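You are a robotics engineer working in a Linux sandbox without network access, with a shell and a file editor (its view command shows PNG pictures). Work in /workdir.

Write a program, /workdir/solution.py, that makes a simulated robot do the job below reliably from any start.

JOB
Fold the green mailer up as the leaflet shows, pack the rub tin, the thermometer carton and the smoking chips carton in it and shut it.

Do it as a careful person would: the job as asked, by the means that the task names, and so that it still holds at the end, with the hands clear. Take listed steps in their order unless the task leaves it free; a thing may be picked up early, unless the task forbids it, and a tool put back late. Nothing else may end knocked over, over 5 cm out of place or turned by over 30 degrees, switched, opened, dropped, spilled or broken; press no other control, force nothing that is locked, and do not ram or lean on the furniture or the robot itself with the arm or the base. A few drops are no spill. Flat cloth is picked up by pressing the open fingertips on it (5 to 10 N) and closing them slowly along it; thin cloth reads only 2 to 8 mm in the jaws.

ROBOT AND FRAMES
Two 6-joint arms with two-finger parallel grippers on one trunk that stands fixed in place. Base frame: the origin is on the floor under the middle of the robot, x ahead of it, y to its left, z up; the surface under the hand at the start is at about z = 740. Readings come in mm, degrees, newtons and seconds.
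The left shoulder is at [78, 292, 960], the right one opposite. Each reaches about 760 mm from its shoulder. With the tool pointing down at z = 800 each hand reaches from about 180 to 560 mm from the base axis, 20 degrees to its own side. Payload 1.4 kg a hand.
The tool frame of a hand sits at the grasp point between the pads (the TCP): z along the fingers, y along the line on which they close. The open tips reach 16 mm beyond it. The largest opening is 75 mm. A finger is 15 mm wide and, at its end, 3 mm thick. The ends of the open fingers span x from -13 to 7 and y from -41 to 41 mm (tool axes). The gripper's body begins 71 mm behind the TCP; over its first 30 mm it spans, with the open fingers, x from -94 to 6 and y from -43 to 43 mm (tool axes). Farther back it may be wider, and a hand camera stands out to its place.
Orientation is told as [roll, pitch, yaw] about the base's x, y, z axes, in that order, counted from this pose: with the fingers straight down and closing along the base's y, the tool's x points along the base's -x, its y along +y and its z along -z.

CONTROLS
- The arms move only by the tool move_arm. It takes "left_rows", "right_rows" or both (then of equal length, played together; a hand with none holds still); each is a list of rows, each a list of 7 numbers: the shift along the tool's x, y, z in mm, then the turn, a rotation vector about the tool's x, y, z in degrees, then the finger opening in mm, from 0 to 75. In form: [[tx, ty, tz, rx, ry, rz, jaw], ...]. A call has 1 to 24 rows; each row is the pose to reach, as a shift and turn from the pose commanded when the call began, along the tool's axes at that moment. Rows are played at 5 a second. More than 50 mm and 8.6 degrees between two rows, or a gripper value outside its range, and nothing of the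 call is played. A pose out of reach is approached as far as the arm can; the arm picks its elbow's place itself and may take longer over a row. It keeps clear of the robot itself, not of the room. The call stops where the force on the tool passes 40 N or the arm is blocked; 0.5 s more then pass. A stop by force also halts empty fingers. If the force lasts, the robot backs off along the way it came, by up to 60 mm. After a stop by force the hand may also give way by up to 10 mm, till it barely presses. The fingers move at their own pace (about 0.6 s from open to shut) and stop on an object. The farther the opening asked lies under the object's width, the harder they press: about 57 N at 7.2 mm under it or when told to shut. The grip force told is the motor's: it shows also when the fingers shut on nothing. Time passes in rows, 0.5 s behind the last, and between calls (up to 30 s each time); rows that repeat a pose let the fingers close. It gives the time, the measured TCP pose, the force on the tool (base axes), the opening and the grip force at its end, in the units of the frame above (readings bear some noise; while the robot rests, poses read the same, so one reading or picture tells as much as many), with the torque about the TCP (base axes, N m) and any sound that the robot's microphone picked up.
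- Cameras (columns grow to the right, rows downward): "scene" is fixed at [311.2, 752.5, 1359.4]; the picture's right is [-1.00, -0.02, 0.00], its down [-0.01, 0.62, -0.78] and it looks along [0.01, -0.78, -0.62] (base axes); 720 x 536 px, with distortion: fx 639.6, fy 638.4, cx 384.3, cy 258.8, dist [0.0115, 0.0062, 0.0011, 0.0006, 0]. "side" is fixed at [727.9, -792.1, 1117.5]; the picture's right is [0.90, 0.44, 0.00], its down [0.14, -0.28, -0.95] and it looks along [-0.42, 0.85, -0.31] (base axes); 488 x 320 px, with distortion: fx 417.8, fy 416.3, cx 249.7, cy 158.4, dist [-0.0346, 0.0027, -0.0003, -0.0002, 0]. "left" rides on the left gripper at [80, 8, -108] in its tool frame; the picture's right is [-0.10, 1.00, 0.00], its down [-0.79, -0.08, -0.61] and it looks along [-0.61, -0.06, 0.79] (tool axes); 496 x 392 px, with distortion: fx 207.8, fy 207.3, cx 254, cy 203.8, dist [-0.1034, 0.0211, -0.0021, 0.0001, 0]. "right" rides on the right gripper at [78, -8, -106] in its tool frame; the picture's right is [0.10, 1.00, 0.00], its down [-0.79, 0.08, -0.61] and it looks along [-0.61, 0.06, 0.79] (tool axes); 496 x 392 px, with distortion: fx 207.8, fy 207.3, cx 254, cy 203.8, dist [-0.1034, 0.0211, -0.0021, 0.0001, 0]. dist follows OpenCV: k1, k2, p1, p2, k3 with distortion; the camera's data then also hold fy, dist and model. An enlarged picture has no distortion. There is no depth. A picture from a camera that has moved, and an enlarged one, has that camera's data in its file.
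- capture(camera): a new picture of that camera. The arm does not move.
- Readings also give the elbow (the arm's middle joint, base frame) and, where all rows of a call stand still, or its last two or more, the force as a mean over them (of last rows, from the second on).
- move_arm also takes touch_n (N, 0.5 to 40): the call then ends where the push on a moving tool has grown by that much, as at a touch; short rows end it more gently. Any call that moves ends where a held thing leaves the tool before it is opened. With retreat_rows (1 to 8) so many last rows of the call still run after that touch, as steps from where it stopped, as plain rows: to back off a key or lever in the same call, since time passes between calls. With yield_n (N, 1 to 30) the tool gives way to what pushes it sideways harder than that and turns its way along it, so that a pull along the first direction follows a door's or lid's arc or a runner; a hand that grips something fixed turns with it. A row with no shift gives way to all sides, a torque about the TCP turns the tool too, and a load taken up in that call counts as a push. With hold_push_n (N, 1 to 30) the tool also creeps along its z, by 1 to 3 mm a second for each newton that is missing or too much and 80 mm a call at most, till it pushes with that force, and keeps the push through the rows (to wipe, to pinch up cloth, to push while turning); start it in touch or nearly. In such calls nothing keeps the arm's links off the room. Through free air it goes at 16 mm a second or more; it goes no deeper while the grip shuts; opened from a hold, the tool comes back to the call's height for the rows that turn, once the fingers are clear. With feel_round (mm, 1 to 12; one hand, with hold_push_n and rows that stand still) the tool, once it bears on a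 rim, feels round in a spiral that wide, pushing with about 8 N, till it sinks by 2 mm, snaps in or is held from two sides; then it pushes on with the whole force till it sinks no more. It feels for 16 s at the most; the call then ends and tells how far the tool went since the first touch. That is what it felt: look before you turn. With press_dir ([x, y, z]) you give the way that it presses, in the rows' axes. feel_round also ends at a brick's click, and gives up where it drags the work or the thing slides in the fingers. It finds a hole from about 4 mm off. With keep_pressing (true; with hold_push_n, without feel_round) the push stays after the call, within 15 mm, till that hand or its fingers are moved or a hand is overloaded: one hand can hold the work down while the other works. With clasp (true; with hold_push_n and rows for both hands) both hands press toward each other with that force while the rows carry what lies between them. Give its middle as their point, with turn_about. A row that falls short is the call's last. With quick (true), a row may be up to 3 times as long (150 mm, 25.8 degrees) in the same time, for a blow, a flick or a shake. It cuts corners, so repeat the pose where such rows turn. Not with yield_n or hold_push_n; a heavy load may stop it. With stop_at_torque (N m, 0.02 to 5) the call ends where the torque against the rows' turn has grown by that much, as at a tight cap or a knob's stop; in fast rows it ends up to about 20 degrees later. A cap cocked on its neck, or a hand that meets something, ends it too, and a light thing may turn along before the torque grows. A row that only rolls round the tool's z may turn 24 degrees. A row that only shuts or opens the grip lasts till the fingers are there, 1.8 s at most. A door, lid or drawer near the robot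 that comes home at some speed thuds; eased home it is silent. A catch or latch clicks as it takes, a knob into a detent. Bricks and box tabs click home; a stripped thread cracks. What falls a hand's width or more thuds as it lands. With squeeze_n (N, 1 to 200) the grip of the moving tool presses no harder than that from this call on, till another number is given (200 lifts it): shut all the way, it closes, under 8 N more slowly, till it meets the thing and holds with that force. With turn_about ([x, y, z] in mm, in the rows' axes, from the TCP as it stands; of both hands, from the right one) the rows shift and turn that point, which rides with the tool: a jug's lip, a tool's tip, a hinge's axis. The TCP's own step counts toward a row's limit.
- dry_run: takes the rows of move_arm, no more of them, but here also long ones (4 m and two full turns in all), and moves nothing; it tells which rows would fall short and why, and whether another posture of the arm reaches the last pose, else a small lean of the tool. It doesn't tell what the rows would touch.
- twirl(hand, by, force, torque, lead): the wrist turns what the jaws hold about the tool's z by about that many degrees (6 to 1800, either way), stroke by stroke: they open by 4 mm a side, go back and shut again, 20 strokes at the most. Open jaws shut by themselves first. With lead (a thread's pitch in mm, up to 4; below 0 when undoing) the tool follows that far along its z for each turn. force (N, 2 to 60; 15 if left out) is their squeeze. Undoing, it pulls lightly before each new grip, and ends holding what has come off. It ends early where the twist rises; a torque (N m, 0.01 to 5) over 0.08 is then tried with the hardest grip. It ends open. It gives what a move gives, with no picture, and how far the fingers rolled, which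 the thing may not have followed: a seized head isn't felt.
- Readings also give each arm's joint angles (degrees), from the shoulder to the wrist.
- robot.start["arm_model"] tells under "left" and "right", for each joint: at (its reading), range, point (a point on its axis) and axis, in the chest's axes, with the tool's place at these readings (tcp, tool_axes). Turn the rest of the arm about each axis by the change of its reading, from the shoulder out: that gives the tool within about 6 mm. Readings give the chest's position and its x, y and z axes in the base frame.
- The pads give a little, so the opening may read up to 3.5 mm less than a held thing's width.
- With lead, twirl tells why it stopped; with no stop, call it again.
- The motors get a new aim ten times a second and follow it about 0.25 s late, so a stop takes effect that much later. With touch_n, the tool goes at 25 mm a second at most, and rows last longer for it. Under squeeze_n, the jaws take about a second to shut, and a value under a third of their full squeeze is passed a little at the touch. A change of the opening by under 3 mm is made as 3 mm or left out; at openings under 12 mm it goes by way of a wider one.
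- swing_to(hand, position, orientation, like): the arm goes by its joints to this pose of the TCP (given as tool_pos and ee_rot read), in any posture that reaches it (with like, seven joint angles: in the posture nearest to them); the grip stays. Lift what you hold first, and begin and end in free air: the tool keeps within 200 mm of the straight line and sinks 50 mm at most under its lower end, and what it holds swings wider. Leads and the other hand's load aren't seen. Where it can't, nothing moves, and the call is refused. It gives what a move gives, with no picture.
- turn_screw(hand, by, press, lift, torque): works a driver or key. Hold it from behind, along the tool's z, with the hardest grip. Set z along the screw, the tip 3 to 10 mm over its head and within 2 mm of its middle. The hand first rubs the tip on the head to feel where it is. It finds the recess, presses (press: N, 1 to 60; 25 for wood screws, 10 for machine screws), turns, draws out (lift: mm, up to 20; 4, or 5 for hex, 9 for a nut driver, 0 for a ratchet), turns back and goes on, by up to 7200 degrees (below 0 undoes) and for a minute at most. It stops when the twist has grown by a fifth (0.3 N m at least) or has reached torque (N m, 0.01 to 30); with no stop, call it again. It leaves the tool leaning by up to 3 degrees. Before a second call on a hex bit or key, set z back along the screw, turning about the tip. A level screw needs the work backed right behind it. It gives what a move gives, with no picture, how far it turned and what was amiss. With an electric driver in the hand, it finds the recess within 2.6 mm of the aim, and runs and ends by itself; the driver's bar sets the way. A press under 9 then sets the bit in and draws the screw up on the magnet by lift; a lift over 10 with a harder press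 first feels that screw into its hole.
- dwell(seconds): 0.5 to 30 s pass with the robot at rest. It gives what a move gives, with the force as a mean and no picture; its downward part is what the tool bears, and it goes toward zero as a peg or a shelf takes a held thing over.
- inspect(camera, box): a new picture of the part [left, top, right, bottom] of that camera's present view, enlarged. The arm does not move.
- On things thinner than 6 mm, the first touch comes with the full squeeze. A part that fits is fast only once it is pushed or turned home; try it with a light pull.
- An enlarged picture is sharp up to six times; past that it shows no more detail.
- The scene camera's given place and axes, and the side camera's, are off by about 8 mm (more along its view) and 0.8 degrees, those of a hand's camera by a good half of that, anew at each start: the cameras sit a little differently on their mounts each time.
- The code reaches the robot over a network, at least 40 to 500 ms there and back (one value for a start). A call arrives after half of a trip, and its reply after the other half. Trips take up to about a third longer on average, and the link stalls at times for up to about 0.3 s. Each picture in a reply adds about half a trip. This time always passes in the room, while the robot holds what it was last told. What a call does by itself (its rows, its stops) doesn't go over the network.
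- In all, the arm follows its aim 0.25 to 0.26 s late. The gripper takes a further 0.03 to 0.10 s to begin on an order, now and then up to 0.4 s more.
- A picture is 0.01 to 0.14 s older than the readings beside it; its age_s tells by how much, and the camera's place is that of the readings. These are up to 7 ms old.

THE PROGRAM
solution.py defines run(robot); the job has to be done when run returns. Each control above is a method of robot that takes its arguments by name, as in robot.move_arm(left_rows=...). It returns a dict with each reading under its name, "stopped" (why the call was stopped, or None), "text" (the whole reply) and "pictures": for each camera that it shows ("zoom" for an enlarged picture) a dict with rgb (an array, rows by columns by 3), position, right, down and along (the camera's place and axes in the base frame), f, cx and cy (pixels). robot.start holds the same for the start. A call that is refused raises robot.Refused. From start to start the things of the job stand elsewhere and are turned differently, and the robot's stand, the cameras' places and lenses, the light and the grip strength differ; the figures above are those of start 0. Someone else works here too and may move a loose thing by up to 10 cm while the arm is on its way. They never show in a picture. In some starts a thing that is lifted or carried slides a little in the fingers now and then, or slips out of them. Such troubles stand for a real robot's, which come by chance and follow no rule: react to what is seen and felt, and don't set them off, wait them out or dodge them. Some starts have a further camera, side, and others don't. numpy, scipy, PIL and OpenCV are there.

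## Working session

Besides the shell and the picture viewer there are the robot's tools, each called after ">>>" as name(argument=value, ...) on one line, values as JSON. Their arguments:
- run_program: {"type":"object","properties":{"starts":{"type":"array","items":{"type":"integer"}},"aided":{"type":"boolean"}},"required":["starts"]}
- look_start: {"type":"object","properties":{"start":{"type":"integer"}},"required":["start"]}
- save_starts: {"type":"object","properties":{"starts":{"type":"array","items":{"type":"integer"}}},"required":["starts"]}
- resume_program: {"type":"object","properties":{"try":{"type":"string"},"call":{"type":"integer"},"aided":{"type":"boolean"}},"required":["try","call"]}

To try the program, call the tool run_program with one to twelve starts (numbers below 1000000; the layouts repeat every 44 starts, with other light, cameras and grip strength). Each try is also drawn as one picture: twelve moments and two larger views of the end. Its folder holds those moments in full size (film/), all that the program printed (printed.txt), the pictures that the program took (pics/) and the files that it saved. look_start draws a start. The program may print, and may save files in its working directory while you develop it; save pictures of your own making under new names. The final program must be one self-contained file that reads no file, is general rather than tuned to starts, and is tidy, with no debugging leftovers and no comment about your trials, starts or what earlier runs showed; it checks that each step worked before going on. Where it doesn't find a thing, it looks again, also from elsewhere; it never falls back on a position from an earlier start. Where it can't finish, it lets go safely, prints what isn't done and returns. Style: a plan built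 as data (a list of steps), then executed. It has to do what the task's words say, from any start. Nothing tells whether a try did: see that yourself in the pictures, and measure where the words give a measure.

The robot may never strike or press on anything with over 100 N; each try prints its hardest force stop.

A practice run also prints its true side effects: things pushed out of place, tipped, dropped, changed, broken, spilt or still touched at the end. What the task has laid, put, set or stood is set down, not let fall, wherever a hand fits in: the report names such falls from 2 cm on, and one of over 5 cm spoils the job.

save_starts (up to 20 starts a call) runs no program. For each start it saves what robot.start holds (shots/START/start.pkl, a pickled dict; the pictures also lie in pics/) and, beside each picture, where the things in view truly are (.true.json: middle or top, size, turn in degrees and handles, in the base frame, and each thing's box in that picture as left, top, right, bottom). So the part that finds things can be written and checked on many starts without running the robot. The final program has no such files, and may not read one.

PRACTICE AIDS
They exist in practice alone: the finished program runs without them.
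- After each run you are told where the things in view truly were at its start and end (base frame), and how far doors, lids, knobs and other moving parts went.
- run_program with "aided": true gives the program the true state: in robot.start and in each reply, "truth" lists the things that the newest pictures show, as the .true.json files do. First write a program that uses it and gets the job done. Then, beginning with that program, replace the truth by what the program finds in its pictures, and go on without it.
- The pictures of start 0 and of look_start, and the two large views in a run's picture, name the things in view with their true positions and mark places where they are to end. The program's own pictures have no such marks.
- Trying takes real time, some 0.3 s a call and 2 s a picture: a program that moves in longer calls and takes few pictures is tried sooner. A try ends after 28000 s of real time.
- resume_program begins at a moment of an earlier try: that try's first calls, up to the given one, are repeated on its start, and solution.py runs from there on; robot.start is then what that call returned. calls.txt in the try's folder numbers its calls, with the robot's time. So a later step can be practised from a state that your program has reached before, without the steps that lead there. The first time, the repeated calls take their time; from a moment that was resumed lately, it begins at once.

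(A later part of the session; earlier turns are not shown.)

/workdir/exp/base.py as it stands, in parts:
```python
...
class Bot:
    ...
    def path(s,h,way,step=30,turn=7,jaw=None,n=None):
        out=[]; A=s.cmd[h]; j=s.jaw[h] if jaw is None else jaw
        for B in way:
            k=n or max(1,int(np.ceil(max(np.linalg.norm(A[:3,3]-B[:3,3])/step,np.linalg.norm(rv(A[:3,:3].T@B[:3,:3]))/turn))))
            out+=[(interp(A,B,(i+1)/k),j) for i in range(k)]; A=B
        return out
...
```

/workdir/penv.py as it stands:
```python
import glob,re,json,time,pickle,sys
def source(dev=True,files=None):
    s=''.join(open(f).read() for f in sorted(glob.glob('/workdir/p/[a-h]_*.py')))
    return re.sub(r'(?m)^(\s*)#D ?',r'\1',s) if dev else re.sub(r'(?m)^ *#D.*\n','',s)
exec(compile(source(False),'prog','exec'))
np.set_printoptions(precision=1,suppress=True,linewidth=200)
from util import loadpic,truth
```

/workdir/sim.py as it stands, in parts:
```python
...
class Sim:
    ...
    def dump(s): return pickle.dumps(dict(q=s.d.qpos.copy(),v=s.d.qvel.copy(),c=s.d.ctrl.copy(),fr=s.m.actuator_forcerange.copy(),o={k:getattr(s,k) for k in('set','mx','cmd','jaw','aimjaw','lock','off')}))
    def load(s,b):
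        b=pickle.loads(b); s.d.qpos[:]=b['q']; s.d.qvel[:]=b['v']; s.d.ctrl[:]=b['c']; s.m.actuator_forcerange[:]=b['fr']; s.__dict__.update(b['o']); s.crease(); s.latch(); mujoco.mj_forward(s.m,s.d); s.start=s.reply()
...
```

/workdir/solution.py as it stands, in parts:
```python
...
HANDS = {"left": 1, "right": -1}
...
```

>>> run_program(starts=[88,93,95,100,148,108,111,112,123,126,127,131], aided=false)

```text
start 88: the program ran to its end; ended at 1301 s after 799 calls; force stops 0; side effects: none; picture: runs/075_start88/film.png
truly, at the start (base frame, mm): green mailer middle [237.0, -20.0, 741.0], turned -95.0 degrees; rub tin middle [345.0, 331.0, 748.0], turned 16.0 degrees; green mailer inside top [241.0, -20.0, 743.0], turned -95.0 degrees; thermometer carton middle [254.0, -349.0, 748.0], turned 124.0 degrees; smoking chips carton middle [482.0, 179.0, 748.0], turned 145.0 degrees; green mailer left inner wall middle [255.0, 185.0, 741.0], turned to -0.0 degrees (shut 90.0, open 0.0); green mailer left wall top middle [252.0, 147.0, 741.0], turned to -0.0 degrees (shut 90.0, open 0.0); green mailer left back ear middle [332.0, 85.0, 741.0], turned to 0.0 degrees (shut 90.0, open 0.0); green mailer left outer wall middle [248.0, 109.0, 741.0], turned to -0.0 degrees (shut 90.0, open 0.0); green mailer right back ear middle [313.0, -140.0, 741.0], turned to 0.0 degrees (shut 90.0, open 0.0); green mailer left lid wing middle [417.0, 73.0, 741.0], turned to 0.0 degrees (shut 90.0, open 0.0); green mailer right outer wall middle [226.0, -148.0, 741.0], turned to -0.0 degrees (shut 90.0, open 0.0); green mailer right wall top middle [223.0, -187.0, 741.0], turned to -0.0 degrees (shut 90.0, open 0.0); green mailer right lid wing middle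 [399.0, -142.0, 741.0], turned to 0.0 degrees (shut 90.0, open 0.0); green mailer right inner wall middle [219.0, -225.0, 741.0], turned to -0.0 degrees (shut 90.0, open 0.0); green mailer back wall middle [324.0, -27.0, 741.0], turned to -0.0 degrees (shut 90.0, open 0.0)
truly, at the end (base frame, mm): green mailer right wall top middle [421.0, -94.0, 812.0], turned to 92.7 degrees (shut 90.0, open 0.0); green mailer left wall top middle [420.0, 86.0, 812.0], turned to 91.4 degrees (shut 90.0, open 0.0); green mailer right outer wall middle [421.0, -98.0, 777.0], turned to 89.6 degrees (shut 90.0, open 0.0); green mailer right lid wing middle [423.0, -84.0, 784.0], turned to 94.0 degrees (shut 90.0, open 0.0); green mailer right inner wall middle [421.0, -90.0, 778.0], turned to 86.7 degrees (shut 90.0, open 0.0); green mailer left outer wall middle [420.0, 89.0, 777.0], turned to 89.6 degrees (shut 90.0, open 0.0); green mailer left lid wing middle [422.0, 76.0, 784.0], turned to 94.2 degrees (shut 90.0, open 0.0); green mailer left inner wall middle [420.0, 82.0, 778.0], turned to 88.1 degrees (shut 90.0, open 0.0); green mailer lid middle [420.0, -4.0, 810.0], turned to 91.5 degrees (shut 90.0, open 0.0); green mailer front wall middle [368.0, -4.0, 777.0], turned to 89.3 degrees (shut 90.0, open 0.0); green mailer back wall middle [471.0, -4.0, 777.0], turned to 91.1 degrees (shut 90.0, open 0.0)
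truly, parts that move: green mailer left inner wall turns from 90 (shut) to 0 (open) degrees: -0 at the start, -0 to 110.6 on the way, 88.1 at the end; green mailer left wall top turns from 90 (shut) to 0 (open) degrees: -0 at the start, -0.3 to 99 on the way, 91.4 at the end; green mailer left back ear turns from 90 (shut) to 0 (open) degrees: 0 at the start, -57.6 to 163.1 on the way, 89.5 at the end; green mailer left outer wall turns from 90 (shut) to 0 (open) degrees: -0 at the start, -1.6 to 90.4 on the way, 89.6 at the end; green mailer right back ear turns from 90 (shut) to 0 (open) degrees: 0 at the start, -57.6 to 169.9 on the way, 89.5 at the end; green mailer left lid wing turns from 90 (shut) to 0 (open) degrees: 0 at the start, -24.4 to 164.7 on the way, 94.2 at the end; green mailer right outer wall turns from 90 (shut) to 0 (open) degrees: -0 at the start, -0.4 to 90.4 on the way, 89.6 at the end; green mailer right wall top turns from 90 (shut) to 0 (open) degrees: -0 at the start, -0.1 to 98.6 on the way, 92.7 at the end
The mailer is folded, packed and shut.

start 93: the program ran to its end; ended at 1428 s after 738 calls; force stops 0; side effects: none; picture: runs/075_start93/film.png
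truly, at the start (base frame, mm): green mailer middle [408.0, -20.0, 741.0], turned -106.0 degrees; rub tin middle [326.0, 375.0, 748.0], turned 74.0 degrees; green mailer inside top [412.0, -21.0, 743.0], turned -106.0 degrees; thermometer carton middle [567.0, -343.0, 748.0], turned -48.0 degrees; smoking chips carton middle [638.0, 296.0, 748.0], turned 67.0 degrees; green mailer right front ear middle [294.0, -104.0, 741.0], turned to -0.0 degrees (shut 90.0, open 0.0); green mailer right outer wall middle [372.0, -143.0, 741.0], turned to -0.0 degrees (shut 90.0, open 0.0); green mailer right wall top middle [361.0, -181.0, 741.0], turned to -0.0 degrees (shut 90.0, open 0.0); green mailer front wall middle [325.0, 5.0, 741.0], turned to 0.0 degrees (shut 90.0, open 0.0); green mailer right inner wall middle [350.0, -217.0, 741.0], turned to -0.0 degrees (shut 90.0, open 0.0); green mailer right back ear middle [458.0, -152.0, 741.0], turned to 0.0 degrees (shut 90.0, open 0.0); green mailer back wall middle [492.0, -44.0, 741.0], turned to -0.0 degrees (shut 90.0, open 0.0); green mailer left front ear middle [358.0, 113.0, 741.0], turned to -0.0 degrees (shut 90.0, open 0.0); green mailer left outer wall middle [444.0, 104.0, 741.0], turned to -0.0 degrees (shut 90.0, open 0.0); green mailer right lid wing middle [542.0, -172.0, 741.0], turned to 0.0 degrees (shut 90.0, open 0.0); green mailer lid middle [573.0, -68.0, 741.0], turned to -0.0 degrees (shut 90.0, open 0.0)
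truly, at the end (base frame, mm): green mailer right wall top middle [416.0, -92.0, 813.0], turned to 88.0 degrees (shut 90.0, open 0.0); green mailer left wall top middle [420.0, 88.0, 812.0], turned to 92.3 degrees (shut 90.0, open 0.0); green mailer right outer wall middle [416.0, -96.0, 777.0], turned to 89.6 degrees (shut 90.0, open 0.0); green mailer right lid wing middle [419.0, -82.0, 784.0], turned to 94.1 degrees (shut 90.0, open 0.0); green mailer left outer wall middle [420.0, 91.0, 777.0], turned to 89.6 degrees (shut 90.0, open 0.0); green mailer left lid wing middle [422.0, 77.0, 784.0], turned to 95.8 degrees (shut 90.0, open 0.0); green mailer left inner wall middle [419.0, 84.0, 778.0], turned to 87.1 degrees (shut 90.0, open 0.0); green mailer lid middle [418.0, -2.0, 810.0], turned to 91.5 degrees (shut 90.0, open 0.0); green mailer front wall middle [366.0, -1.0, 777.0], turned to 89.3 degrees (shut 90.0, open 0.0); green mailer back wall middle [469.0, -3.0, 777.0], turned to 91.1 degrees (shut 90.0, open 0.0)
truly, parts that move: green mailer right front ear turns from 90 (shut) to 0 (open) degrees: -0 at the start, -64.6 to 162.3 on the way, 89.5 at the end; green mailer right outer wall turns from 90 (shut) to 0 (open) degrees: -0 at the start, -0.1 to 90.4 on the way, 89.6 at the end; green mailer right wall top turns from 90 (shut) to 0 (open) degrees: -0 at the start, -0.1 to 98.9 on the way, 88 at the end; green mailer front wall turns from 90 (shut) to 0 (open) degrees: 0 at the start, -0.1 to 158.6 on the way, 89.3 at the end; green mailer right inner wall turns from 90 (shut) to 0 (open) degrees: -0 at the start, -0 to 110.4 on the way, 91.4 at the end; green mailer right back ear turns from 90 (shut) to 0 (open) degrees: 0 at the start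, -56.4 to 171.7 on the way, 89.5 at the end; green mailer back wall turns from 90 (shut) to 0 (open) degrees: -0 at the start, -0 to 155.9 on the way, 91.1 at the end; green mailer left front ear turns from 90 (shut) to 0 (open) degrees: -0 at the start, -64.6 to 160 on the way, 89.5 at the end
The mailer is folded, packed and shut.

start 95: the program ran to its end; ended at 1267 s after 785 calls; force stops 0; side effects: none; picture: runs/075_start95/film.png
truly, at the start (base frame, mm): green mailer middle [278.0, -39.0, 741.0], turned -107.0 degrees; rub tin middle [231.0, 351.0, 748.0], turned 131.0 degrees; green mailer inside top [282.0, -40.0, 743.0], turned -107.0 degrees; thermometer carton middle [441.0, -298.0, 748.0], turned -89.0 degrees; smoking chips carton middle [493.0, 213.0, 748.0], turned 136.0 degrees; green mailer right back ear middle [326.0, -172.0, 741.0], turned to 0.0 degrees (shut 90.0, open 0.0); green mailer right outer wall middle [239.0, -162.0, 741.0], turned to -0.0 degrees (shut 90.0, open 0.0); green mailer back wall middle [361.0, -65.0, 741.0], turned to -0.0 degrees (shut 90.0, open 0.0); green mailer right wall top middle [228.0, -199.0, 741.0], turned to -0.0 degrees (shut 90.0, open 0.0); green mailer right lid wing middle [409.0, -194.0, 741.0], turned to 0.0 degrees (shut 90.0, open 0.0); green mailer left inner wall middle [340.0, 157.0, 741.0], turned to -0.0 degrees (shut 90.0, open 0.0); green mailer left wall top middle [328.0, 121.0, 741.0], turned to -0.0 degrees (shut 90.0, open 0.0); green mailer right inner wall middle [216.0, -235.0, 741.0], turned to -0.0 degrees (shut 90.0, open 0.0); green mailer lid middle [443.0, -91.0, 741.0], turned to -0.0 degrees (shut 90.0, open 0.0); green mailer right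 front ear middle [163.0, -121.0, 741.0], turned to -0.0 degrees (shut 90.0, open 0.0); green mailer left outer wall middle [317.0, 84.0, 741.0], turned to -0.0 degrees (shut 90.0, open 0.0)
truly, at the end (base frame, mm): green mailer right wall top middle [426.0, -86.0, 813.0], turned to 85.5 degrees (shut 90.0, open 0.0); green mailer left wall top middle [432.0, 95.0, 812.0], turned to 93.3 degrees (shut 90.0, open 0.0); green mailer right outer wall middle [426.0, -89.0, 777.0], turned to 89.6 degrees (shut 90.0, open 0.0); green mailer right lid wing middle [429.0, -76.0, 784.0], turned to 93.3 degrees (shut 90.0, open 0.0); green mailer right inner wall middle [426.0, -82.0, 778.0], turned to 93.9 degrees (shut 90.0, open 0.0); green mailer left outer wall middle [432.0, 98.0, 777.0], turned to 89.6 degrees (shut 90.0, open 0.0); green mailer left lid wing middle [434.0, 84.0, 784.0], turned to 94.5 degrees (shut 90.0, open 0.0); green mailer left inner wall middle [432.0, 91.0, 777.0], turned to 86.1 degrees (shut 90.0, open 0.0); green mailer lid middle [429.0, 5.0, 810.0], turned to 91.5 degrees (shut 90.0, open 0.0); green mailer front wall middle [377.0, 6.0, 777.0], turned to 89.3 degrees (shut 90.0, open 0.0); green mailer back wall middle [480.0, 3.0, 777.0], turned to 91.1 degrees (shut 90.0, open 0.0)
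truly, parts that move: green mailer right back ear turns from 90 (shut) to 0 (open) degrees: 0 at the start, -57.2 to 172 on the way, 89.5 at the end; green mailer right outer wall turns from 90 (shut) to 0 (open) degrees: -0 at the start, -3.1 to 90.4 on the way, 89.6 at the end; green mailer back wall turns from 90 (shut) to 0 (open) degrees: -0 at the start, -0 to 154.8 on the way, 91.1 at the end; green mailer right wall top turns from 90 (shut) to 0 (open) degrees: -0 at the start, -0.1 to 98.4 on the way, 85.5 at the end; green mailer right lid wing turns from 90 (shut) to 0 (open) degrees: 0 at the start, -25.2 to 164 on the way, 93.3 at the end; green mailer left inner wall turns from 90 (shut) to 0 (open) degrees: -0 at the start, -0 to 109.7 on the way, 86.1 at the end; green mailer left wall top turns from 90 (shut) to 0 (open) degrees: -0 at the start, -0.3 to 99 on the way, 93.3 at the end; green mailer right inner wall turns from 90 (shut) to 0 (open) degrees: -0 at the start, -0 to 110.4 on the way, 93.9 at the end
The mailer is folded, packed and shut.

start 100: the program ran to its end; ended at 1471 s after 729 calls; force stops 0; side effects: none; picture: runs/075_start100/film.png
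truly, at the start (base frame, mm): green mailer middle [333.0, 211.0, 741.0], turned -126.0 degrees; rub tin middle [553.0, 440.0, 748.0], turned 155.0 degrees; green mailer inside top [336.0, 209.0, 743.0], turned -126.0 degrees; thermometer carton middle [495.0, -204.0, 748.0], turned -110.0 degrees; smoking chips carton middle [253.0, 457.0, 748.0], turned 98.0 degrees; green mailer right wall top middle [235.0, 75.0, 741.0], turned to -0.0 degrees (shut 90.0, open 0.0); green mailer right inner wall middle [213.0, 44.0, 741.0], turned to -0.0 degrees (shut 90.0, open 0.0); green mailer right outer wall middle [258.0, 107.0, 741.0], turned to -0.0 degrees (shut 90.0, open 0.0); green mailer right back ear middle [336.0, 70.0, 741.0], turned to 0.0 degrees (shut 90.0, open 0.0); green mailer right front ear middle [198.0, 170.0, 741.0], turned to -0.0 degrees (shut 90.0, open 0.0); green mailer left front ear middle [330.0, 353.0, 741.0], turned to -0.0 degrees (shut 90.0, open 0.0); green mailer right lid wing middle [409.0, 23.0, 741.0], turned to 0.0 degrees (shut 90.0, open 0.0); green mailer back wall middle [404.0, 160.0, 741.0], turned to -0.0 degrees (shut 90.0, open 0.0); green mailer left wall top middle [432.0, 347.0, 741.0], turned to -0.0 degrees (shut 90.0, open 0.0); green mailer left outer wall middle [409.0, 316.0, 741.0], turned to -0.0 degrees (shut 90.0, open 0.0); green mailer front wall middle [263.0, 262.0, 741.0], turned to 0.0 degrees (shut 90.0, open 0.0)
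truly, at the end (base frame, mm): green mailer right wall top middle [420.0, -101.0, 812.0], turned to 92.5 degrees (shut 90.0, open 0.0); green mailer left wall top middle [429.0, 79.0, 812.0], turned to 92.3 degrees (shut 90.0, open 0.0); green mailer right outer wall middle [420.0, -104.0, 777.0], turned to 89.6 degrees (shut 90.0, open 0.0); green mailer right lid wing middle [423.0, -90.0, 786.0], turned to 96.5 degrees (shut 90.0, open 0.0); green mailer right inner wall middle [420.0, -97.0, 778.0], turned to 86.9 degrees (shut 90.0, open 0.0); green mailer left outer wall middle [429.0, 83.0, 777.0], turned to 89.6 degrees (shut 90.0, open 0.0); green mailer left lid wing middle [431.0, 68.0, 786.0], turned to 95.8 degrees (shut 90.0, open 0.0); green mailer left inner wall middle [429.0, 75.0, 778.0], turned to 87.1 degrees (shut 90.0, open 0.0); green mailer lid middle [426.0, -11.0, 812.0], turned to 90.9 degrees (shut 90.0, open 0.0); green mailer tuck flap middle [376.0, -8.0, 778.0], turned to 88.8 degrees (shut 90.0, open 0.0); green mailer front wall middle [373.0, -8.0, 777.0], turned to 90.1 degrees (shut 90.0, open 0.0)
truly, parts that move: green mailer right wall top turns from 90 (shut) to 0 (open) degrees: -0 at the start, -0.1 to 98.6 on the way, 92.5 at the end; green mailer right inner wall turns from 90 (shut) to 0 (open) degrees: -0 at the start, -0 to 110.3 on the way, 86.9 at the end; green mailer right outer wall turns from 90 (shut) to 0 (open) degrees: -0 at the start, -0.4 to 90.5 on the way, 89.6 at the end; green mailer right back ear turns from 90 (shut) to 0 (open) degrees: 0 at the start, -57.3 to 172 on the way, 89.5 at the end; green mailer right front ear turns from 90 (shut) to 0 (open) degrees: -0 at the start, -70.8 to 164.1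 on the way, 89.5 at the end; green mailer left front ear turns from 90 (shut) to 0 (open) degrees: -0 at the start, -70.8 to 159.6 on the way, 89.5 at the end; green mailer right lid wing turns from 90 (shut) to 0 (open) degrees: 0 at the start, -24.9 to 168.1 on the way, 96.5 at the end; green mailer back wall turns from 90 (shut) to 0 (open) degrees: -0 at the start, -0 to 155.8 on the way, 90.2 at the end
The mailer is folded, packed and shut.

start 148: the program ran to its end; ended at 1279 s after 736 calls; force stops 0; side effects: none; picture: runs/075_start148/film.png
truly, at the start (base frame, mm): green mailer middle [384.0, 6.0, 741.0], turned -92.0 degrees; rub tin middle [377.0, 312.0, 748.0], turned 58.0 degrees; green mailer inside top [388.0, 6.0, 743.0], turned -92.0 degrees; thermometer carton middle [599.0, -280.0, 748.0], turned 98.0 degrees; smoking chips carton middle [612.0, 310.0, 748.0], turned -140.0 degrees; green mailer left inner wall middle [393.0, 212.0, 741.0], turned to -0.0 degrees (shut 90.0, open 0.0); green mailer left wall top middle [391.0, 174.0, 741.0], turned to -0.0 degrees (shut 90.0, open 0.0); green mailer left front ear middle [303.0, 123.0, 741.0], turned to -0.0 degrees (shut 90.0, open 0.0); green mailer left outer wall middle [389.0, 135.0, 741.0], turned to -0.0 degrees (shut 90.0, open 0.0); green mailer right front ear middle [294.0, -103.0, 741.0], turned to -0.0 degrees (shut 90.0, open 0.0); green mailer right outer wall middle [379.0, -122.0, 741.0], turned to -0.0 degrees (shut 90.0, open 0.0); green mailer right wall top middle [377.0, -161.0, 741.0], turned to -0.0 degrees (shut 90.0, open 0.0); green mailer right inner wall middle [376.0, -199.0, 741.0], turned to -0.0 degrees (shut 90.0, open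 0.0); green mailer left back ear middle [474.0, 116.0, 741.0], turned to 0.0 degrees (shut 90.0, open 0.0); green mailer front wall middle [297.0, 10.0, 741.0], turned to 0.0 degrees (shut 90.0, open 0.0); green mailer right back ear middle [465.0, -110.0, 741.0], turned to 0.0 degrees (shut 90.0, open 0.0)
truly, at the end (base frame, mm): green mailer right wall top middle [429.0, -90.0, 812.0], turned to 92.2 degrees (shut 90.0, open 0.0); green mailer left wall top middle [430.0, 90.0, 812.0], turned to 92.6 degrees (shut 90.0, open 0.0); green mailer right outer wall middle [429.0, -94.0, 777.0], turned to 89.6 degrees (shut 90.0, open 0.0); green mailer right lid wing middle [431.0, -80.0, 784.0], turned to 95.1 degrees (shut 90.0, open 0.0); green mailer right inner wall middle [429.0, -87.0, 778.0], turned to 87.2 degrees (shut 90.0, open 0.0); green mailer left outer wall middle [430.0, 93.0, 777.0], turned to 89.6 degrees (shut 90.0, open 0.0); green mailer left lid wing middle [432.0, 79.0, 784.0], turned to 95.6 degrees (shut 90.0, open 0.0); green mailer left inner wall middle [430.0, 86.0, 778.0], turned to 86.8 degrees (shut 90.0, open 0.0); green mailer lid middle [430.0, 0.0, 810.0], turned to 91.5 degrees (shut 90.0, open 0.0); green mailer front wall middle [377.0, 0.0, 777.0], turned to 89.3 degrees (shut 90.0, open 0.0); green mailer tuck flap middle [380.0, 0.0, 776.0], turned to 88.1 degrees (shut 90.0, open 0.0); green mailer back wall middle [480.0, -1.0, 777.0], turned to 91.1 degrees (shut 90.0, open 0.0)
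truly, parts that move: green mailer left inner wall turns from 90 (shut) to 0 (open) degrees: -0 at the start, -0 to 110 on the way, 86.8 at the end; green mailer left wall top turns from 90 (shut) to 0 (open) degrees: -0 at the start, -0.3 to 99 on the way, 92.6 at the end; green mailer left front ear turns from 90 (shut) to 0 (open) degrees: -0 at the start, -57.7 to 160.7 on the way, 89.5 at the end; green mailer left outer wall turns from 90 (shut) to 0 (open) degrees: -0 at the start, -2.3 to 90.4 on the way, 89.6 at the end; green mailer right front ear turns from 90 (shut) to 0 (open) degrees: -0 at the start, -57.7 to 160.7 on the way, 89.5 at the end; green mailer right outer wall turns from 90 (shut) to 0 (open) degrees: -0 at the start, -0.1 to 90.4 on the way, 89.6 at the end; green mailer right wall top turns from 90 (shut) to 0 (open) degrees: -0 at the start, -0.1 to 98.7 on the way, 92.2 at the end; green mailer right inner wall turns from 90 (shut) to 0 (open) degrees: -0 at the start, -0.1 to 109.7 on the way, 87.2 at the end
The mailer is folded, packed and shut.

start 108: the program ran to its end; ended at 1423 s after 857 calls; force stops 0; side effects: none; picture: runs/075_start108/film.png
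truly, at the start (base frame, mm): green mailer middle [420.0, -9.0, 741.0], turned 91.0 degrees; rub tin middle [219.0, 265.0, 748.0], turned -161.0 degrees; green mailer inside top [416.0, -9.0, 743.0], turned 91.0 degrees; thermometer carton middle [340.0, -394.0, 748.0], turned -120.0 degrees; smoking chips carton middle [392.0, 338.0, 748.0], turned 57.0 degrees; green mailer left back ear middle [338.0, -124.0, 741.0], turned to 0.0 degrees (shut 90.0, open 0.0); green mailer left lid wing middle [252.0, -122.0, 741.0], turned to 0.0 degrees (shut 90.0, open 0.0); green mailer back wall middle [333.0, -12.0, 741.0], turned to -0.0 degrees (shut 90.0, open 0.0); green mailer left outer wall middle [424.0, -138.0, 741.0], turned to -0.0 degrees (shut 90.0, open 0.0); green mailer lid middle [248.0, -14.0, 741.0], turned to -0.0 degrees (shut 90.0, open 0.0); green mailer left wall top middle [425.0, -177.0, 741.0], turned to -0.0 degrees (shut 90.0, open 0.0); green mailer left inner wall middle [426.0, -215.0, 741.0], turned to -0.0 degrees (shut 90.0, open 0.0); green mailer tuck flap middle [166.0, -16.0, 741.0], turned to -0.0 degrees (shut 90.0, open 0.0); green mailer right back ear middle [332.0, 101.0, 741.0], turned to 0.0 degrees (shut 90.0, open 0.0); green mailer right lid wing middle [246.0, 94.0, 741.0], turned to 0.0 degrees (shut 90.0, open 0.0); green mailer left front ear middle [509.0, -120.0, 741.0], turned to -0.0 degrees (shut 90.0, open 0.0)
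truly, at the end (base frame, mm): green mailer right wall top middle [431.0, -90.0, 812.0], turned to 92.3 degrees (shut 90.0, open 0.0); green mailer left wall top middle [423.0, 91.0, 812.0], turned to 92.3 degrees (shut 90.0, open 0.0); green mailer right outer wall middle [432.0, -93.0, 777.0], turned to 89.6 degrees (shut 90.0, open 0.0); green mailer right lid wing middle [433.0, -79.0, 784.0], turned to 94.1 degrees (shut 90.0, open 0.0); green mailer left outer wall middle [423.0, 94.0, 777.0], turned to 89.6 degrees (shut 90.0, open 0.0); green mailer left lid wing middle [426.0, 80.0, 784.0], turned to 95.4 degrees (shut 90.0, open 0.0); green mailer left inner wall middle [423.0, 87.0, 778.0], turned to 87.1 degrees (shut 90.0, open 0.0); green mailer lid middle [427.0, 1.0, 810.0], turned to 91.5 degrees (shut 90.0, open 0.0); green mailer front wall middle [375.0, -2.0, 777.0], turned to 89.3 degrees (shut 90.0, open 0.0); green mailer tuck flap middle [378.0, -2.0, 776.0], turned to 88.1 degrees (shut 90.0, open 0.0)
truly, parts that move: green mailer left back ear turns from 90 (shut) to 0 (open) degrees: 0 at the start, -56.2 to 163.4 on the way, 89.5 at the end; green mailer left lid wing turns from 90 (shut) to 0 (open) degrees: 0 at the start, -24.6 to 167.1 on the way, 95.4 at the end; green mailer back wall turns from 90 (shut) to 0 (open) degrees: -0 at the start, -0 to 155.1 on the way, 91.1 at the end; green mailer left outer wall turns from 90 (shut) to 0 (open) degrees: -0 at the start, -2.6 to 90.4 on the way, 89.6 at the end; green mailer lid turns from 90 (shut) to 0 (open) degrees: -0 at the start, -1.7 to 91.5 on the way, 91.5 at the end; green mailer left wall top turns from 90 (shut) to 0 (open) degrees: -0 at the start, -0.3 to 99.3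 on the way, 92.3 at the end; green mailer left inner wall turns from 90 (shut) to 0 (open) degrees: -0 at the start, -0 to 109.5 on the way, 87.1 at the end; green mailer tuck flap turns from 90 (shut) to 0 (open) degrees: -0 at the start, -3.6 to 115 on the way, 88.1 at the end
The mailer is folded, packed and shut.

start 111: the program ran to its end; ended at 1321 s after 842 calls; force stops 0; side effects: none; picture: runs/075_start111/film.png
truly, at the start (base frame, mm): green mailer middle [471.0, -160.0, 741.0], turned 88.0 degrees; rub tin middle [510.0, 183.0, 748.0], turned -180.0 degrees; green mailer inside top [467.0, -160.0, 743.0], turned 88.0 degrees; thermometer carton middle [344.0, -421.0, 748.0], turned 145.0 degrees; smoking chips carton middle [377.0, 250.0, 748.0], turned -25.0 degrees; green mailer back wall middle [384.0, -158.0, 741.0], turned to -0.0 degrees (shut 90.0, open 0.0); green mailer lid middle [299.0, -155.0, 741.0], turned to -0.0 degrees (shut 90.0, open 0.0); green mailer left back ear middle [382.0, -270.0, 741.0], turned to 0.0 degrees (shut 90.0, open 0.0); green mailer left lid wing middle [296.0, -263.0, 741.0], turned to 0.0 degrees (shut 90.0, open 0.0); green mailer tuck flap middle [217.0, -152.0, 741.0], turned to -0.0 degrees (shut 90.0, open 0.0); green mailer right lid wing middle [303.0, -47.0, 741.0], turned to 0.0 degrees (shut 90.0, open 0.0); green mailer right back ear middle [389.0, -45.0, 741.0], turned to 0.0 degrees (shut 90.0, open 0.0); green mailer left outer wall middle [467.0, -289.0, 741.0], turned to -0.0 degrees (shut 90.0, open 0.0); green mailer left wall top middle [466.0, -328.0, 741.0], turned to -0.0 degrees (shut 90.0, open 0.0); green mailer right outer wall middle [475.0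, -32.0, 741.0], turned to -0.0 degrees (shut 90.0, open 0.0); green mailer front wall middle [558.0, -163.0, 741.0], turned to 0.0 degrees (shut 90.0, open 0.0)
truly, at the end (base frame, mm): green mailer right wall top middle [421.0, -96.0, 813.0], turned to 88.7 degrees (shut 90.0, open 0.0); green mailer left wall top middle [427.0, 85.0, 812.0], turned to 91.9 degrees (shut 90.0, open 0.0); green mailer right outer wall middle [420.0, -99.0, 777.0], turned to 89.6 degrees (shut 90.0, open 0.0); green mailer left outer wall middle [427.0, 88.0, 777.0], turned to 89.6 degrees (shut 90.0, open 0.0); green mailer right lid wing middle [423.0, -86.0, 784.0], turned to 94.5 degrees (shut 90.0, open 0.0); green mailer left lid wing middle [428.0, 74.0, 784.0], turned to 93.9 degrees (shut 90.0, open 0.0); green mailer right inner wall middle [421.0, -92.0, 778.0], turned to 90.8 degrees (shut 90.0, open 0.0); green mailer left inner wall middle [426.0, 81.0, 778.0], turned to 87.6 degrees (shut 90.0, open 0.0); green mailer lid middle [424.0, -6.0, 810.0], turned to 91.5 degrees (shut 90.0, open 0.0); green mailer front wall middle [372.0, -4.0, 777.0], turned to 89.3 degrees (shut 90.0, open 0.0); green mailer back wall middle [474.0, -7.0, 777.0], turned to 91.1 degrees (shut 90.0, open 0.0)
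truly, parts that move: green mailer back wall turns from 90 (shut) to 0 (open) degrees: -0 at the start, -0 to 151 on the way, 91.1 at the end; green mailer lid turns from 90 (shut) to 0 (open) degrees: -0 at the start, -2.5 to 91.5 on the way, 91.5 at the end; green mailer left back ear turns from 90 (shut) to 0 (open) degrees: 0 at the start, -37.2 to 163.9 on the way, 89.5 at the end; green mailer left lid wing turns from 90 (shut) to 0 (open) degrees: 0 at the start, -23.1 to 167.5 on the way, 93.9 at the end; green mailer tuck flap turns from 90 (shut) to 0 (open) degrees: -0 at the start, -5 to 125.8 on the way, 88.1 at the end; green mailer right lid wing turns from 90 (shut) to 0 (open) degrees: 0 at the start, -25.2 to 166.3 on the way, 94.5 at the end; green mailer right back ear turns from 90 (shut) to 0 (open) degrees: 0 at the start, -37.2 to 169.2 on the way, 89.5 at the end; green mailer left outer wall turns from 90 (shut) to 0 (open) degrees: -0 at the start, -1.7 to 90.4 on the way, 89.6 at the end
The mailer is folded, packed and shut.

start 112: the program ran to its end; ended at 1350 s after 844 calls; force stops 0; side effects: none; picture: runs/075_start112/film.png
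truly, at the start (base frame, mm): green mailer middle [549.0, -114.0, 741.0], turned 69.0 degrees; rub tin middle [469.0, 206.0, 748.0], turned 4.0 degrees; green mailer inside top [546.0, -112.0, 743.0], turned 69.0 degrees; thermometer carton middle [534.0, -365.0, 748.0], turned -149.0 degrees; smoking chips carton middle [516.0, 309.0, 748.0], turned 35.0 degrees; green mailer left lid wing middle [351.0, -154.0, 741.0], turned to 0.0 degrees (shut 90.0, open 0.0); green mailer tuck flap middle [312.0, -24.0, 741.0], turned to -0.0 degrees (shut 90.0, open 0.0); green mailer lid middle [388.0, -53.0, 741.0], turned to -0.0 degrees (shut 90.0, open 0.0); green mailer left back ear middle [429.0, -189.0, 741.0], turned to 0.0 degrees (shut 90.0, open 0.0); green mailer back wall middle [468.0, -83.0, 741.0], turned to -0.0 degrees (shut 90.0, open 0.0); green mailer right lid wing middle [427.0, 48.0, 741.0], turned to 0.0 degrees (shut 90.0, open 0.0); green mailer left outer wall middle [504.0, -234.0, 741.0], turned to -0.0 degrees (shut 90.0, open 0.0); control knob middle [595.0, 588.0, 756.0], turned -65.0 degrees; green mailer left wall top middle [490.0, -271.0, 741.0], turned to -0.0 degrees (shut 90.0, open 0.0); green mailer left inner wall middle [476.0, -306.0, 741.0], turned to -0.0 degrees (shut 90.0, open 0.0); green mailer right back ear middle [509.0, 22.0, 741.0], turned to 0.0 degrees (shut 90.0, open 0.0)
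truly, at the end (base frame, mm): green mailer right wall top middle [431.0, -91.0, 812.0], turned to 93.6 degrees (shut 90.0, open 0.0); green mailer left wall top middle [422.0, 89.0, 812.0], turned to 92.0 degrees (shut 90.0, open 0.0); green mailer right outer wall middle [432.0, -95.0, 777.0], turned to 89.6 degrees (shut 90.0, open 0.0); green mailer right lid wing middle [433.0, -81.0, 784.0], turned to 94.5 degrees (shut 90.0, open 0.0); green mailer left outer wall middle [422.0, 92.0, 777.0], turned to 89.6 degrees (shut 90.0, open 0.0); green mailer left lid wing middle [425.0, 79.0, 784.0], turned to 94.5 degrees (shut 90.0, open 0.0); green mailer left inner wall middle [423.0, 85.0, 778.0], turned to 87.5 degrees (shut 90.0, open 0.0); green mailer lid middle [427.0, -1.0, 810.0], turned to 91.4 degrees (shut 90.0, open 0.0); green mailer front wall middle [375.0, -4.0, 777.0], turned to 89.3 degrees (shut 90.0, open 0.0); green mailer tuck flap middle [378.0, -4.0, 776.0], turned to 88.2 degrees (shut 90.0, open 0.0); green mailer back wall middle [478.0, 1.0, 777.0], turned to 91.1 degrees (shut 90.0, open 0.0)
truly, parts that move: green mailer left lid wing turns from 90 (shut) to 0 (open) degrees: 0 at the start, -24.3 to 167.2 on the way, 94.5 at the end; green mailer tuck flap turns from 90 (shut) to 0 (open) degrees: -0 at the start, -4.4 to 128.8 on the way, 88.2 at the end; green mailer lid turns from 90 (shut) to 0 (open) degrees: -0 at the start, -2 to 91.5 on the way, 91.4 at the end; green mailer left back ear turns from 90 (shut) to 0 (open) degrees: 0 at the start, -62 to 168.9 on the way, 89.5 at the end; green mailer back wall turns from 90 (shut) to 0 (open) degrees: -0 at the start, -0 to 156.7 on the way, 91.1 at the end; green mailer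 right lid wing turns from 90 (shut) to 0 (open) degrees: 0 at the start, -24.5 to 167.2 on the way, 94.5 at the end; green mailer left outer wall turns from 90 (shut) to 0 (open) degrees: -0 at the start, -0.8 to 90.4 on the way, 89.6 at the end; green mailer left wall top turns from 90 (shut) to 0 (open) degrees: -0 at the start, -0.3 to 98.9 on the way, 92 at the end
The mailer is folded, packed and shut.

start 123: the program ran to its end; ended at 1811 s after 920 calls; force stops 0; side effects: none; picture: runs/075_start123/film.png
truly, at the start (base frame, mm): green mailer middle [547.0, -136.0, 741.0], turned 109.0 degrees; rub tin middle [639.0, 146.0, 748.0], turned 28.0 degrees; green mailer inside top [543.0, -137.0, 743.0], turned 109.0 degrees; thermometer carton middle [445.0, -385.0, 748.0], turned -22.0 degrees; smoking chips carton middle [404.0, 158.0, 748.0], turned 112.0 degrees; green mailer tuck flap middle [306.0, -218.0, 741.0], turned to -0.0 degrees (shut 90.0, open 0.0); green mailer lid middle [383.0, -192.0, 741.0], turned to -0.0 degrees (shut 90.0, open 0.0); green mailer left lid wing middle [419.0, -294.0, 741.0], turned to 0.0 degrees (shut 90.0, open 0.0); green mailer right lid wing middle [349.0, -89.0, 741.0], turned to 0.0 degrees (shut 90.0, open 0.0); green mailer right inner wall middle [480.0, 59.0, 741.0], turned to -0.0 degrees (shut 90.0, open 0.0); green mailer back wall middle [464.0, -164.0, 741.0], turned to -0.0 degrees (shut 90.0, open 0.0); green mailer right back ear middle [429.0, -57.0, 741.0], turned to 0.0 degrees (shut 90.0, open 0.0); green mailer right wall top middle [493.0, 23.0, 741.0], turned to -0.0 degrees (shut 90.0, open 0.0); green mailer left back ear middle [502.0, -270.0, 741.0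], turned to 0.0 degrees (shut 90.0, open 0.0); green mailer right outer wall middle [505.0, -14.0, 741.0], turned to -0.0 degrees (shut 90.0, open 0.0); green mailer left outer wall middle [588.0, -258.0, 741.0], turned to -0.0 degrees (shut 90.0, open 0.0)
truly, at the end (base frame, mm): green mailer right wall top middle [430.0, -101.0, 812.0], turned to 91.9 degrees (shut 90.0, open 0.0); green mailer left wall top middle [425.0, 80.0, 812.0], turned to 91.8 degrees (shut 90.0, open 0.0); green mailer right outer wall middle [430.0, -104.0, 777.0], turned to 89.6 degrees (shut 90.0, open 0.0); green mailer right lid wing middle [432.0, -90.0, 784.0], turned to 94.9 degrees (shut 90.0, open 0.0); green mailer left outer wall middle [424.0, 83.0, 777.0], turned to 89.6 degrees (shut 90.0, open 0.0); green mailer left lid wing middle [427.0, 69.0, 784.0], turned to 95.9 degrees (shut 90.0, open 0.0); green mailer left inner wall middle [425.0, 76.0, 778.0], turned to 87.6 degrees (shut 90.0, open 0.0); green mailer lid middle [427.0, -10.0, 810.0], turned to 91.5 degrees (shut 90.0, open 0.0); green mailer front wall middle [375.0, -12.0, 777.0], turned to 89.3 degrees (shut 90.0, open 0.0)
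truly, parts that move: green mailer tuck flap turns from 90 (shut) to 0 (open) degrees: -0 at the start, -5.3 to 114.7 on the way, 88.1 at the end; green mailer lid turns from 90 (shut) to 0 (open) degrees: -0 at the start, -2.4 to 91.5 on the way, 91.5 at the end; green mailer left lid wing turns from 90 (shut) to 0 (open) degrees: 0 at the start, -23.6 to 166.9 on the way, 95.9 at the end; green mailer right lid wing turns from 90 (shut) to 0 (open) degrees: 0 at the start, -25 to 164.9 on the way, 94.9 at the end; green mailer right inner wall turns from 90 (shut) to 0 (open) degrees: -0 at the start, -0 to 110 on the way, 87.5 at the end; green mailer back wall turns from 90 (shut) to 0 (open) degrees: -0 at the start, -0.1 to 154.8 on the way, 91.1 at the end; green mailer right back ear turns from 90 (shut) to 0 (open) degrees: 0 at the start, -56.3 to 172 on the way, 89.5 at the end; green mailer right wall top turns from 90 (shut) to 0 (open) degrees: -0 at the start, -0.1 to 98.6 on the way, 91.9 at the end
The mailer is folded, packed and shut.

start 126: the program ran to its end; ended at 1292 s after 765 calls; force stops 0; side effects: none; picture: runs/075_start126/film.png
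truly, at the start (base frame, mm): green mailer middle [402.0, -108.0, 741.0], turned -91.0 degrees; rub tin middle [432.0, 202.0, 748.0], turned -108.0 degrees; green mailer inside top [406.0, -108.0, 743.0], turned -91.0 degrees; thermometer carton middle [522.0, -451.0, 748.0], turned 39.0 degrees; smoking chips carton middle [603.0, 112.0, 748.0], turned 31.0 degrees; green mailer right front ear middle [314.0, -218.0, 741.0], turned to -0.0 degrees (shut 90.0, open 0.0); green mailer right outer wall middle [399.0, -237.0, 741.0], turned to -0.0 degrees (shut 90.0, open 0.0); green mailer left front ear middle [320.0, 7.0, 741.0], turned to -0.0 degrees (shut 90.0, open 0.0); green mailer left inner wall middle [407.0, 98.0, 741.0], turned to -0.0 degrees (shut 90.0, open 0.0); green mailer left wall top middle [406.0, 60.0, 741.0], turned to -0.0 degrees (shut 90.0, open 0.0); green mailer front wall middle [316.0, -105.0, 741.0], turned to -0.0 degrees (shut 90.0, open 0.0); green mailer left outer wall middle [405.0, 21.0, 741.0], turned to -0.0 degrees (shut 90.0, open 0.0); green mailer right wall top middle [398.0, -275.0, 741.0], turned to -0.0 degrees (shut 90.0, open 0.0); green mailer right inner wall middle [397.0, -313.0, 741.0], turned to -0.0 degrees (shut 90.0, open 0.0); green mailer right back ear middle [485.0, -222.0, 741.0], turned to 0.0 degrees (shut 90.0, open 0.0); green mailer back wall middle [489.0, -110.0, 741.0], turned to -0.0 degrees (shut 90.0, open 0.0)
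truly, at the end (base frame, mm): green mailer right wall top middle [435.0, -93.0, 812.0], turned to 93.1 degrees (shut 90.0, open 0.0); green mailer left wall top middle [433.0, 88.0, 812.0], turned to 91.8 degrees (shut 90.0, open 0.0); green mailer right outer wall middle [435.0, -96.0, 777.0], turned to 89.6 degrees (shut 90.0, open 0.0); green mailer right lid wing middle [437.0, -83.0, 784.0], turned to 93.8 degrees (shut 90.0, open 0.0); green mailer right inner wall middle [435.0, -89.0, 778.0], turned to 86.3 degrees (shut 90.0, open 0.0); green mailer left outer wall middle [433.0, 91.0, 777.0], turned to 89.6 degrees (shut 90.0, open 0.0); green mailer left lid wing middle [435.0, 77.0, 784.0], turned to 95.4 degrees (shut 90.0, open 0.0); green mailer left inner wall middle [433.0, 84.0, 778.0], turned to 87.6 degrees (shut 90.0, open 0.0); green mailer lid middle [434.0, -2.0, 810.0], turned to 91.5 degrees (shut 90.0, open 0.0); green mailer front wall middle [382.0, -3.0, 777.0], turned to 89.3 degrees (shut 90.0, open 0.0); green mailer tuck flap middle [385.0, -3.0, 776.0], turned to 88.1 degrees (shut 90.0, open 0.0); green mailer back wall middle [485.0, -2.0, 777.0], turned to 91.1 degrees (shut 90.0, open 0.0)
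truly, parts that move: green mailer right front ear turns from 90 (shut) to 0 (open) degrees: -0 at the start, -49.9 to 162.4 on the way, 89.5 at the end; green mailer right outer wall turns from 90 (shut) to 0 (open) degrees: -0 at the start, -4.3 to 90.3 on the way, 89.6 at the end; green mailer left front ear turns from 90 (shut) to 0 (open) degrees: -0 at the start, -49.9 to 161.8 on the way, 89.4 at the end; green mailer left inner wall turns from 90 (shut) to 0 (open) degrees: -0 at the start, -0 to 109 on the way, 87.6 at the end; green mailer left wall top turns from 90 (shut) to 0 (open) degrees: -0 at the start, -0.2 to 99.4 on the way, 91.8 at the end; green mailer front wall turns from 90 (shut) to 0 (open) degrees: -0 at the start, -0.3 to 154.4 on the way, 89.3 at the end; green mailer left outer wall turns from 90 (shut) to 0 (open) degrees: -0 at the start, -3 to 90.4 on the way, 89.6 at the end; green mailer right wall top turns from 90 (shut) to 0 (open) degrees: -0 at the start, -0.1 to 99.2 on the way, 93.1 at the end
The mailer is folded, packed and shut.

start 127: the program ran to its end; ended at 1624 s after 840 calls; force stops 0; side effects: none; picture: runs/075_start127/film.png
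truly, at the start (base frame, mm): green mailer middle [298.0, -99.0, 741.0], turned -70.0 degrees; rub tin middle [203.0, 327.0, 748.0], turned -116.0 degrees; green mailer inside top [302.0, -97.0, 743.0], turned -70.0 degrees; thermometer carton middle [269.0, -343.0, 748.0], turned -88.0 degrees; smoking chips carton middle [348.0, 167.0, 748.0], turned -97.0 degrees; green mailer left back ear middle [341.0, 36.0, 741.0], turned to 0.0 degrees (shut 90.0, open 0.0); green mailer left wall top middle [242.0, 60.0, 741.0], turned to -0.0 degrees (shut 90.0, open 0.0); green mailer left outer wall middle [255.0, 23.0, 741.0], turned to -0.0 degrees (shut 90.0, open 0.0); green mailer left inner wall middle [229.0, 95.0, 741.0], turned to -0.0 degrees (shut 90.0, open 0.0); green mailer left lid wing middle [424.0, 61.0, 741.0], turned to 0.0 degrees (shut 90.0, open 0.0); green mailer right outer wall middle [342.0, -220.0, 741.0], turned to -0.0 degrees (shut 90.0, open 0.0); green mailer right wall top middle [355.0, -257.0, 741.0], turned to -0.0 degrees (shut 90.0, open 0.0); green mailer right front ear middle [256.0, -233.0, 741.0], turned to -0.0 degrees (shut 90.0, open 0.0); green mailer right inner wall middle [367.0, -292.0, 741.0], turned to -0.0 degrees (shut 90.0, open 0.0); green mailer back wall middle [380.0, -69.0, 741.0], turned to -0.0 degrees (shut 90.0, open 0.0); green mailer right back ear middle [417.0, -176.0, 741.0], turned to 0.0 degrees (shut 90.0, open 0.0)
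truly, at the end (base frame, mm): green mailer right wall top middle [427.0, -97.0, 812.0], turned to 93.2 degrees (shut 90.0, open 0.0); green mailer left wall top middle [433.0, 84.0, 812.0], turned to 91.6 degrees (shut 90.0, open 0.0); green mailer right outer wall middle [427.0, -100.0, 777.0], turned to 89.6 degrees (shut 90.0, open 0.0); green mailer right lid wing middle [430.0, -86.0, 784.0], turned to 96.2 degrees (shut 90.0, open 0.0); green mailer right inner wall middle [427.0, -93.0, 778.0], turned to 86.2 degrees (shut 90.0, open 0.0); green mailer left outer wall middle [433.0, 87.0, 777.0], turned to 89.6 degrees (shut 90.0, open 0.0); green mailer left lid wing middle [435.0, 74.0, 784.0], turned to 94.0 degrees (shut 90.0, open 0.0); green mailer left inner wall middle [433.0, 80.0, 778.0], turned to 87.8 degrees (shut 90.0, open 0.0); green mailer lid middle [430.0, -7.0, 810.0], turned to 91.5 degrees (shut 90.0, open 0.0); green mailer front wall middle [378.0, -5.0, 777.0], turned to 89.3 degrees (shut 90.0, open 0.0); green mailer back wall middle [481.0, -8.0, 777.0], turned to 91.1 degrees (shut 90.0, open 0.0)
truly, parts that move: green mailer left back ear turns from 90 (shut) to 0 (open) degrees: 0 at the start, -46.1 to 168.5 on the way, 89.5 at the end; green mailer left wall top turns from 90 (shut) to 0 (open) degrees: -0 at the start, -0.3 to 99.1 on the way, 91.6 at the end; green mailer left outer wall turns from 90 (shut) to 0 (open) degrees: -0 at the start, -3.1 to 90.3 on the way, 89.6 at the end; green mailer left inner wall turns from 90 (shut) to 0 (open) degrees: -0 at the start, -0 to 109.1 on the way, 87.8 at the end; green mailer left lid wing turns from 90 (shut) to 0 (open) degrees: 0 at the start, -24 to 166.6 on the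 way, 94 at the end; green mailer right outer wall turns from 90 (shut) to 0 (open) degrees: -0 at the start, -0.4 to 90.5 on the way, 89.6 at the end; green mailer right wall top turns from 90 (shut) to 0 (open) degrees: -0 at the start, -0.1 to 98.7 on the way, 93.2 at the end; green mailer right front ear turns from 90 (shut) to 0 (open) degrees: -0 at the start, -61 to 163.5 on the way, 89.5 at the end
The mailer is folded, packed and shut.

start 131: the program ran to its end; ended at 1535 s after 886 calls; force stops 0; side effects: none; picture: runs/075_start131/film.png
truly, at the start (base frame, mm): green mailer middle [275.0, 15.0, 741.0], turned -118.0 degrees; rub tin middle [223.0, 328.0, 748.0], turned 130.0 degrees; green mailer inside top [278.0, 13.0, 743.0], turned -118.0 degrees; thermometer carton middle [379.0, -288.0, 748.0], turned -85.0 degrees; smoking chips carton middle [442.0, 333.0, 748.0], turned 3.0 degrees; green mailer right outer wall middle [214.0, -98.0, 741.0], turned to -0.0 degrees (shut 90.0, open 0.0); green mailer back wall middle [352.0, -26.0, 741.0], turned to -0.0 degrees (shut 90.0, open 0.0); green mailer right back ear middle [297.0, -125.0, 741.0], turned to 0.0 degrees (shut 90.0, open 0.0); green mailer left inner wall middle [372.0, 196.0, 741.0], turned to -0.0 degrees (shut 90.0, open 0.0); green mailer front wall middle [199.0, 56.0, 741.0], turned to 0.0 degrees (shut 90.0, open 0.0); green mailer left wall top middle [354.0, 163.0, 741.0], turned to -0.0 degrees (shut 90.0, open 0.0); green mailer left front ear middle [253.0, 155.0, 741.0], turned to -0.0 degrees (shut 90.0, open 0.0); green mailer right front ear middle [146.0, -44.0, 741.0], turned to -0.0 degrees (shut 90.0, open 0.0); green mailer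 right wall top middle [196.0, -133.0, 741.0], turned to -0.0 degrees (shut 90.0, open 0.0); green mailer left outer wall middle [336.0, 129.0, 741.0], turned to -0.0 degrees (shut 90.0, open 0.0); green mailer right inner wall middle [178.0, -166.0, 741.0], turned to -0.0 degrees (shut 90.0, open 0.0)
truly, at the end (base frame, mm): green mailer right wall top middle [425.0, -102.0, 812.0], turned to 91.3 degrees (shut 90.0, open 0.0); green mailer left wall top middle [436.0, 78.0, 813.0], turned to 88.3 degrees (shut 90.0, open 0.0); green mailer right outer wall middle [425.0, -106.0, 777.0], turned to 89.6 degrees (shut 90.0, open 0.0); green mailer right lid wing middle [428.0, -92.0, 784.0], turned to 94.1 degrees (shut 90.0, open 0.0); green mailer right inner wall middle [425.0, -98.0, 778.0], turned to 88.1 degrees (shut 90.0, open 0.0); green mailer left outer wall middle [436.0, 81.0, 777.0], turned to 89.6 degrees (shut 90.0, open 0.0); green mailer left lid wing middle [437.0, 68.0, 784.0], turned to 94.1 degrees (shut 90.0, open 0.0); green mailer left inner wall middle [435.0, 74.0, 778.0], turned to 91.1 degrees (shut 90.0, open 0.0); green mailer lid middle [430.0, -12.0, 810.0], turned to 91.5 degrees (shut 90.0, open 0.0); green mailer front wall middle [378.0, -9.0, 777.0], turned to 89.3 degrees (shut 90.0, open 0.0); green mailer tuck flap middle [381.0, -9.0, 776.0], turned to 88.1 degrees (shut 90.0, open 0.0); green mailer back wall middle [481.0, -15.0, 777.0], turned to 91.1 degrees (shut 90.0, open 0.0)
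truly, parts that move: green mailer right outer wall turns from 90 (shut) to 0 (open) degrees: -0 at the start, -0.4 to 90.3 on the way, 89.6 at the end; green mailer back wall turns from 90 (shut) to 0 (open) degrees: -0 at the start, -0 to 156.6 on the way, 91.1 at the end; green mailer right back ear turns from 90 (shut) to 0 (open) degrees: 0 at the start, -61.2 to 170.1 on the way, 89.5 at the end; green mailer left inner wall turns from 90 (shut) to 0 (open) degrees: -0 at the start, -0 to 110.9 on the way, 91.1 at the end; green mailer front wall turns from 90 (shut) to 0 (open) degrees: 0 at the start, -0.4 to 163.2 on the way, 89.3 at the end; green mailer left wall top turns from 90 (shut) to 0 (open) degrees: -0 at the start, -0.3 to 99 on the way, 88.3 at the end; green mailer left front ear turns from 90 (shut) to 0 (open) degrees: -0 at the start, -78.8 to 167.1 on the way, 89.5 at the end; green mailer right front ear turns from 90 (shut) to 0 (open) degrees: -0 at the start, -78.8 to 163.8 on the way, 89.5 at the end
The mailer is folded, packed and shut.
```

```bash
cd /workdir && cp solution.py exp/solution_075.py; ls runs/075_start88 runs/075_start88/film; cat > tmp47.py <<'EOF'
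from rv import *
import glob,os
from PIL import Image
rows=[]
for d in sorted(glob.glob('runs/075_*'),key=lambda d:int(d.split('start')[1])):
    fs=sorted((os.path.basename(f)[:-4] for f in glob.glob(d+'/pics/*.png')),key=lambda n:int(n.split('_')[0]))
    # the looks into the box: hand camera right over the box, looking down, late in the run
    sel=[]
    for f in fs:
        if f.split('_')[1] not in HANDS or int(f.split('_')[0])<400: continue
        j=json.load(open(f'{d}/pics/{f}.json')); p=np.array(j['position']); a=np.array(j['along'])
        hit=p+a*(775-p[2])/a[2]
        sel.append((f,p,a,hit))
    look=[f for f,p,a,h in sel if a[2]<-0.6 and np.hypot(p[0]-420,p[1])<130 and 960<p[2]<1010]
    print(d,look)
    rows.append((d,look[-3:]))
pickle.dump(rows,open('o1.pkl','wb'))
EOF
python3 tmp47.py
```

```text
runs/075_start88:
calls.txt
film
film.png
pics
printed.txt
solution.py

runs/075_start88/film:
00_0s.png
01_68s.png
02_157s.png
03_324s.png
04_421s.png
05_573s.png
06_742s.png
07_833s.png
08_949s.png
09_1137s.png
10_1220s.png
11_1301s.png
runs/075_start88 ['605_right', '667_left', '701_left']
runs/075_start93 ['522_right', '604_left', '606_left', '638_left']
runs/075_start95 ['581_right', '640_left', '685_left']
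runs/075_start100 ['536_right', '599_left', '631_left']
runs/075_start108 ['645_right', '705_left', '757_left']
runs/075_start111 ['647_right', '706_left', '740_left']
runs/075_start112 ['651_right', '711_left', '713_left', '744_left']
runs/075_start123 ['726_right', '788_left', '824_left']
runs/075_start126 ['570_right', '633_left', '635_left', '666_left']
runs/075_start127 ['626_right', '688_left', '741_left']
runs/075_start131 ['618_right', '620_right', '657_right', '720_left', '787_left']
runs/075_start148 ['543_right', '605_left', '637_left']
```

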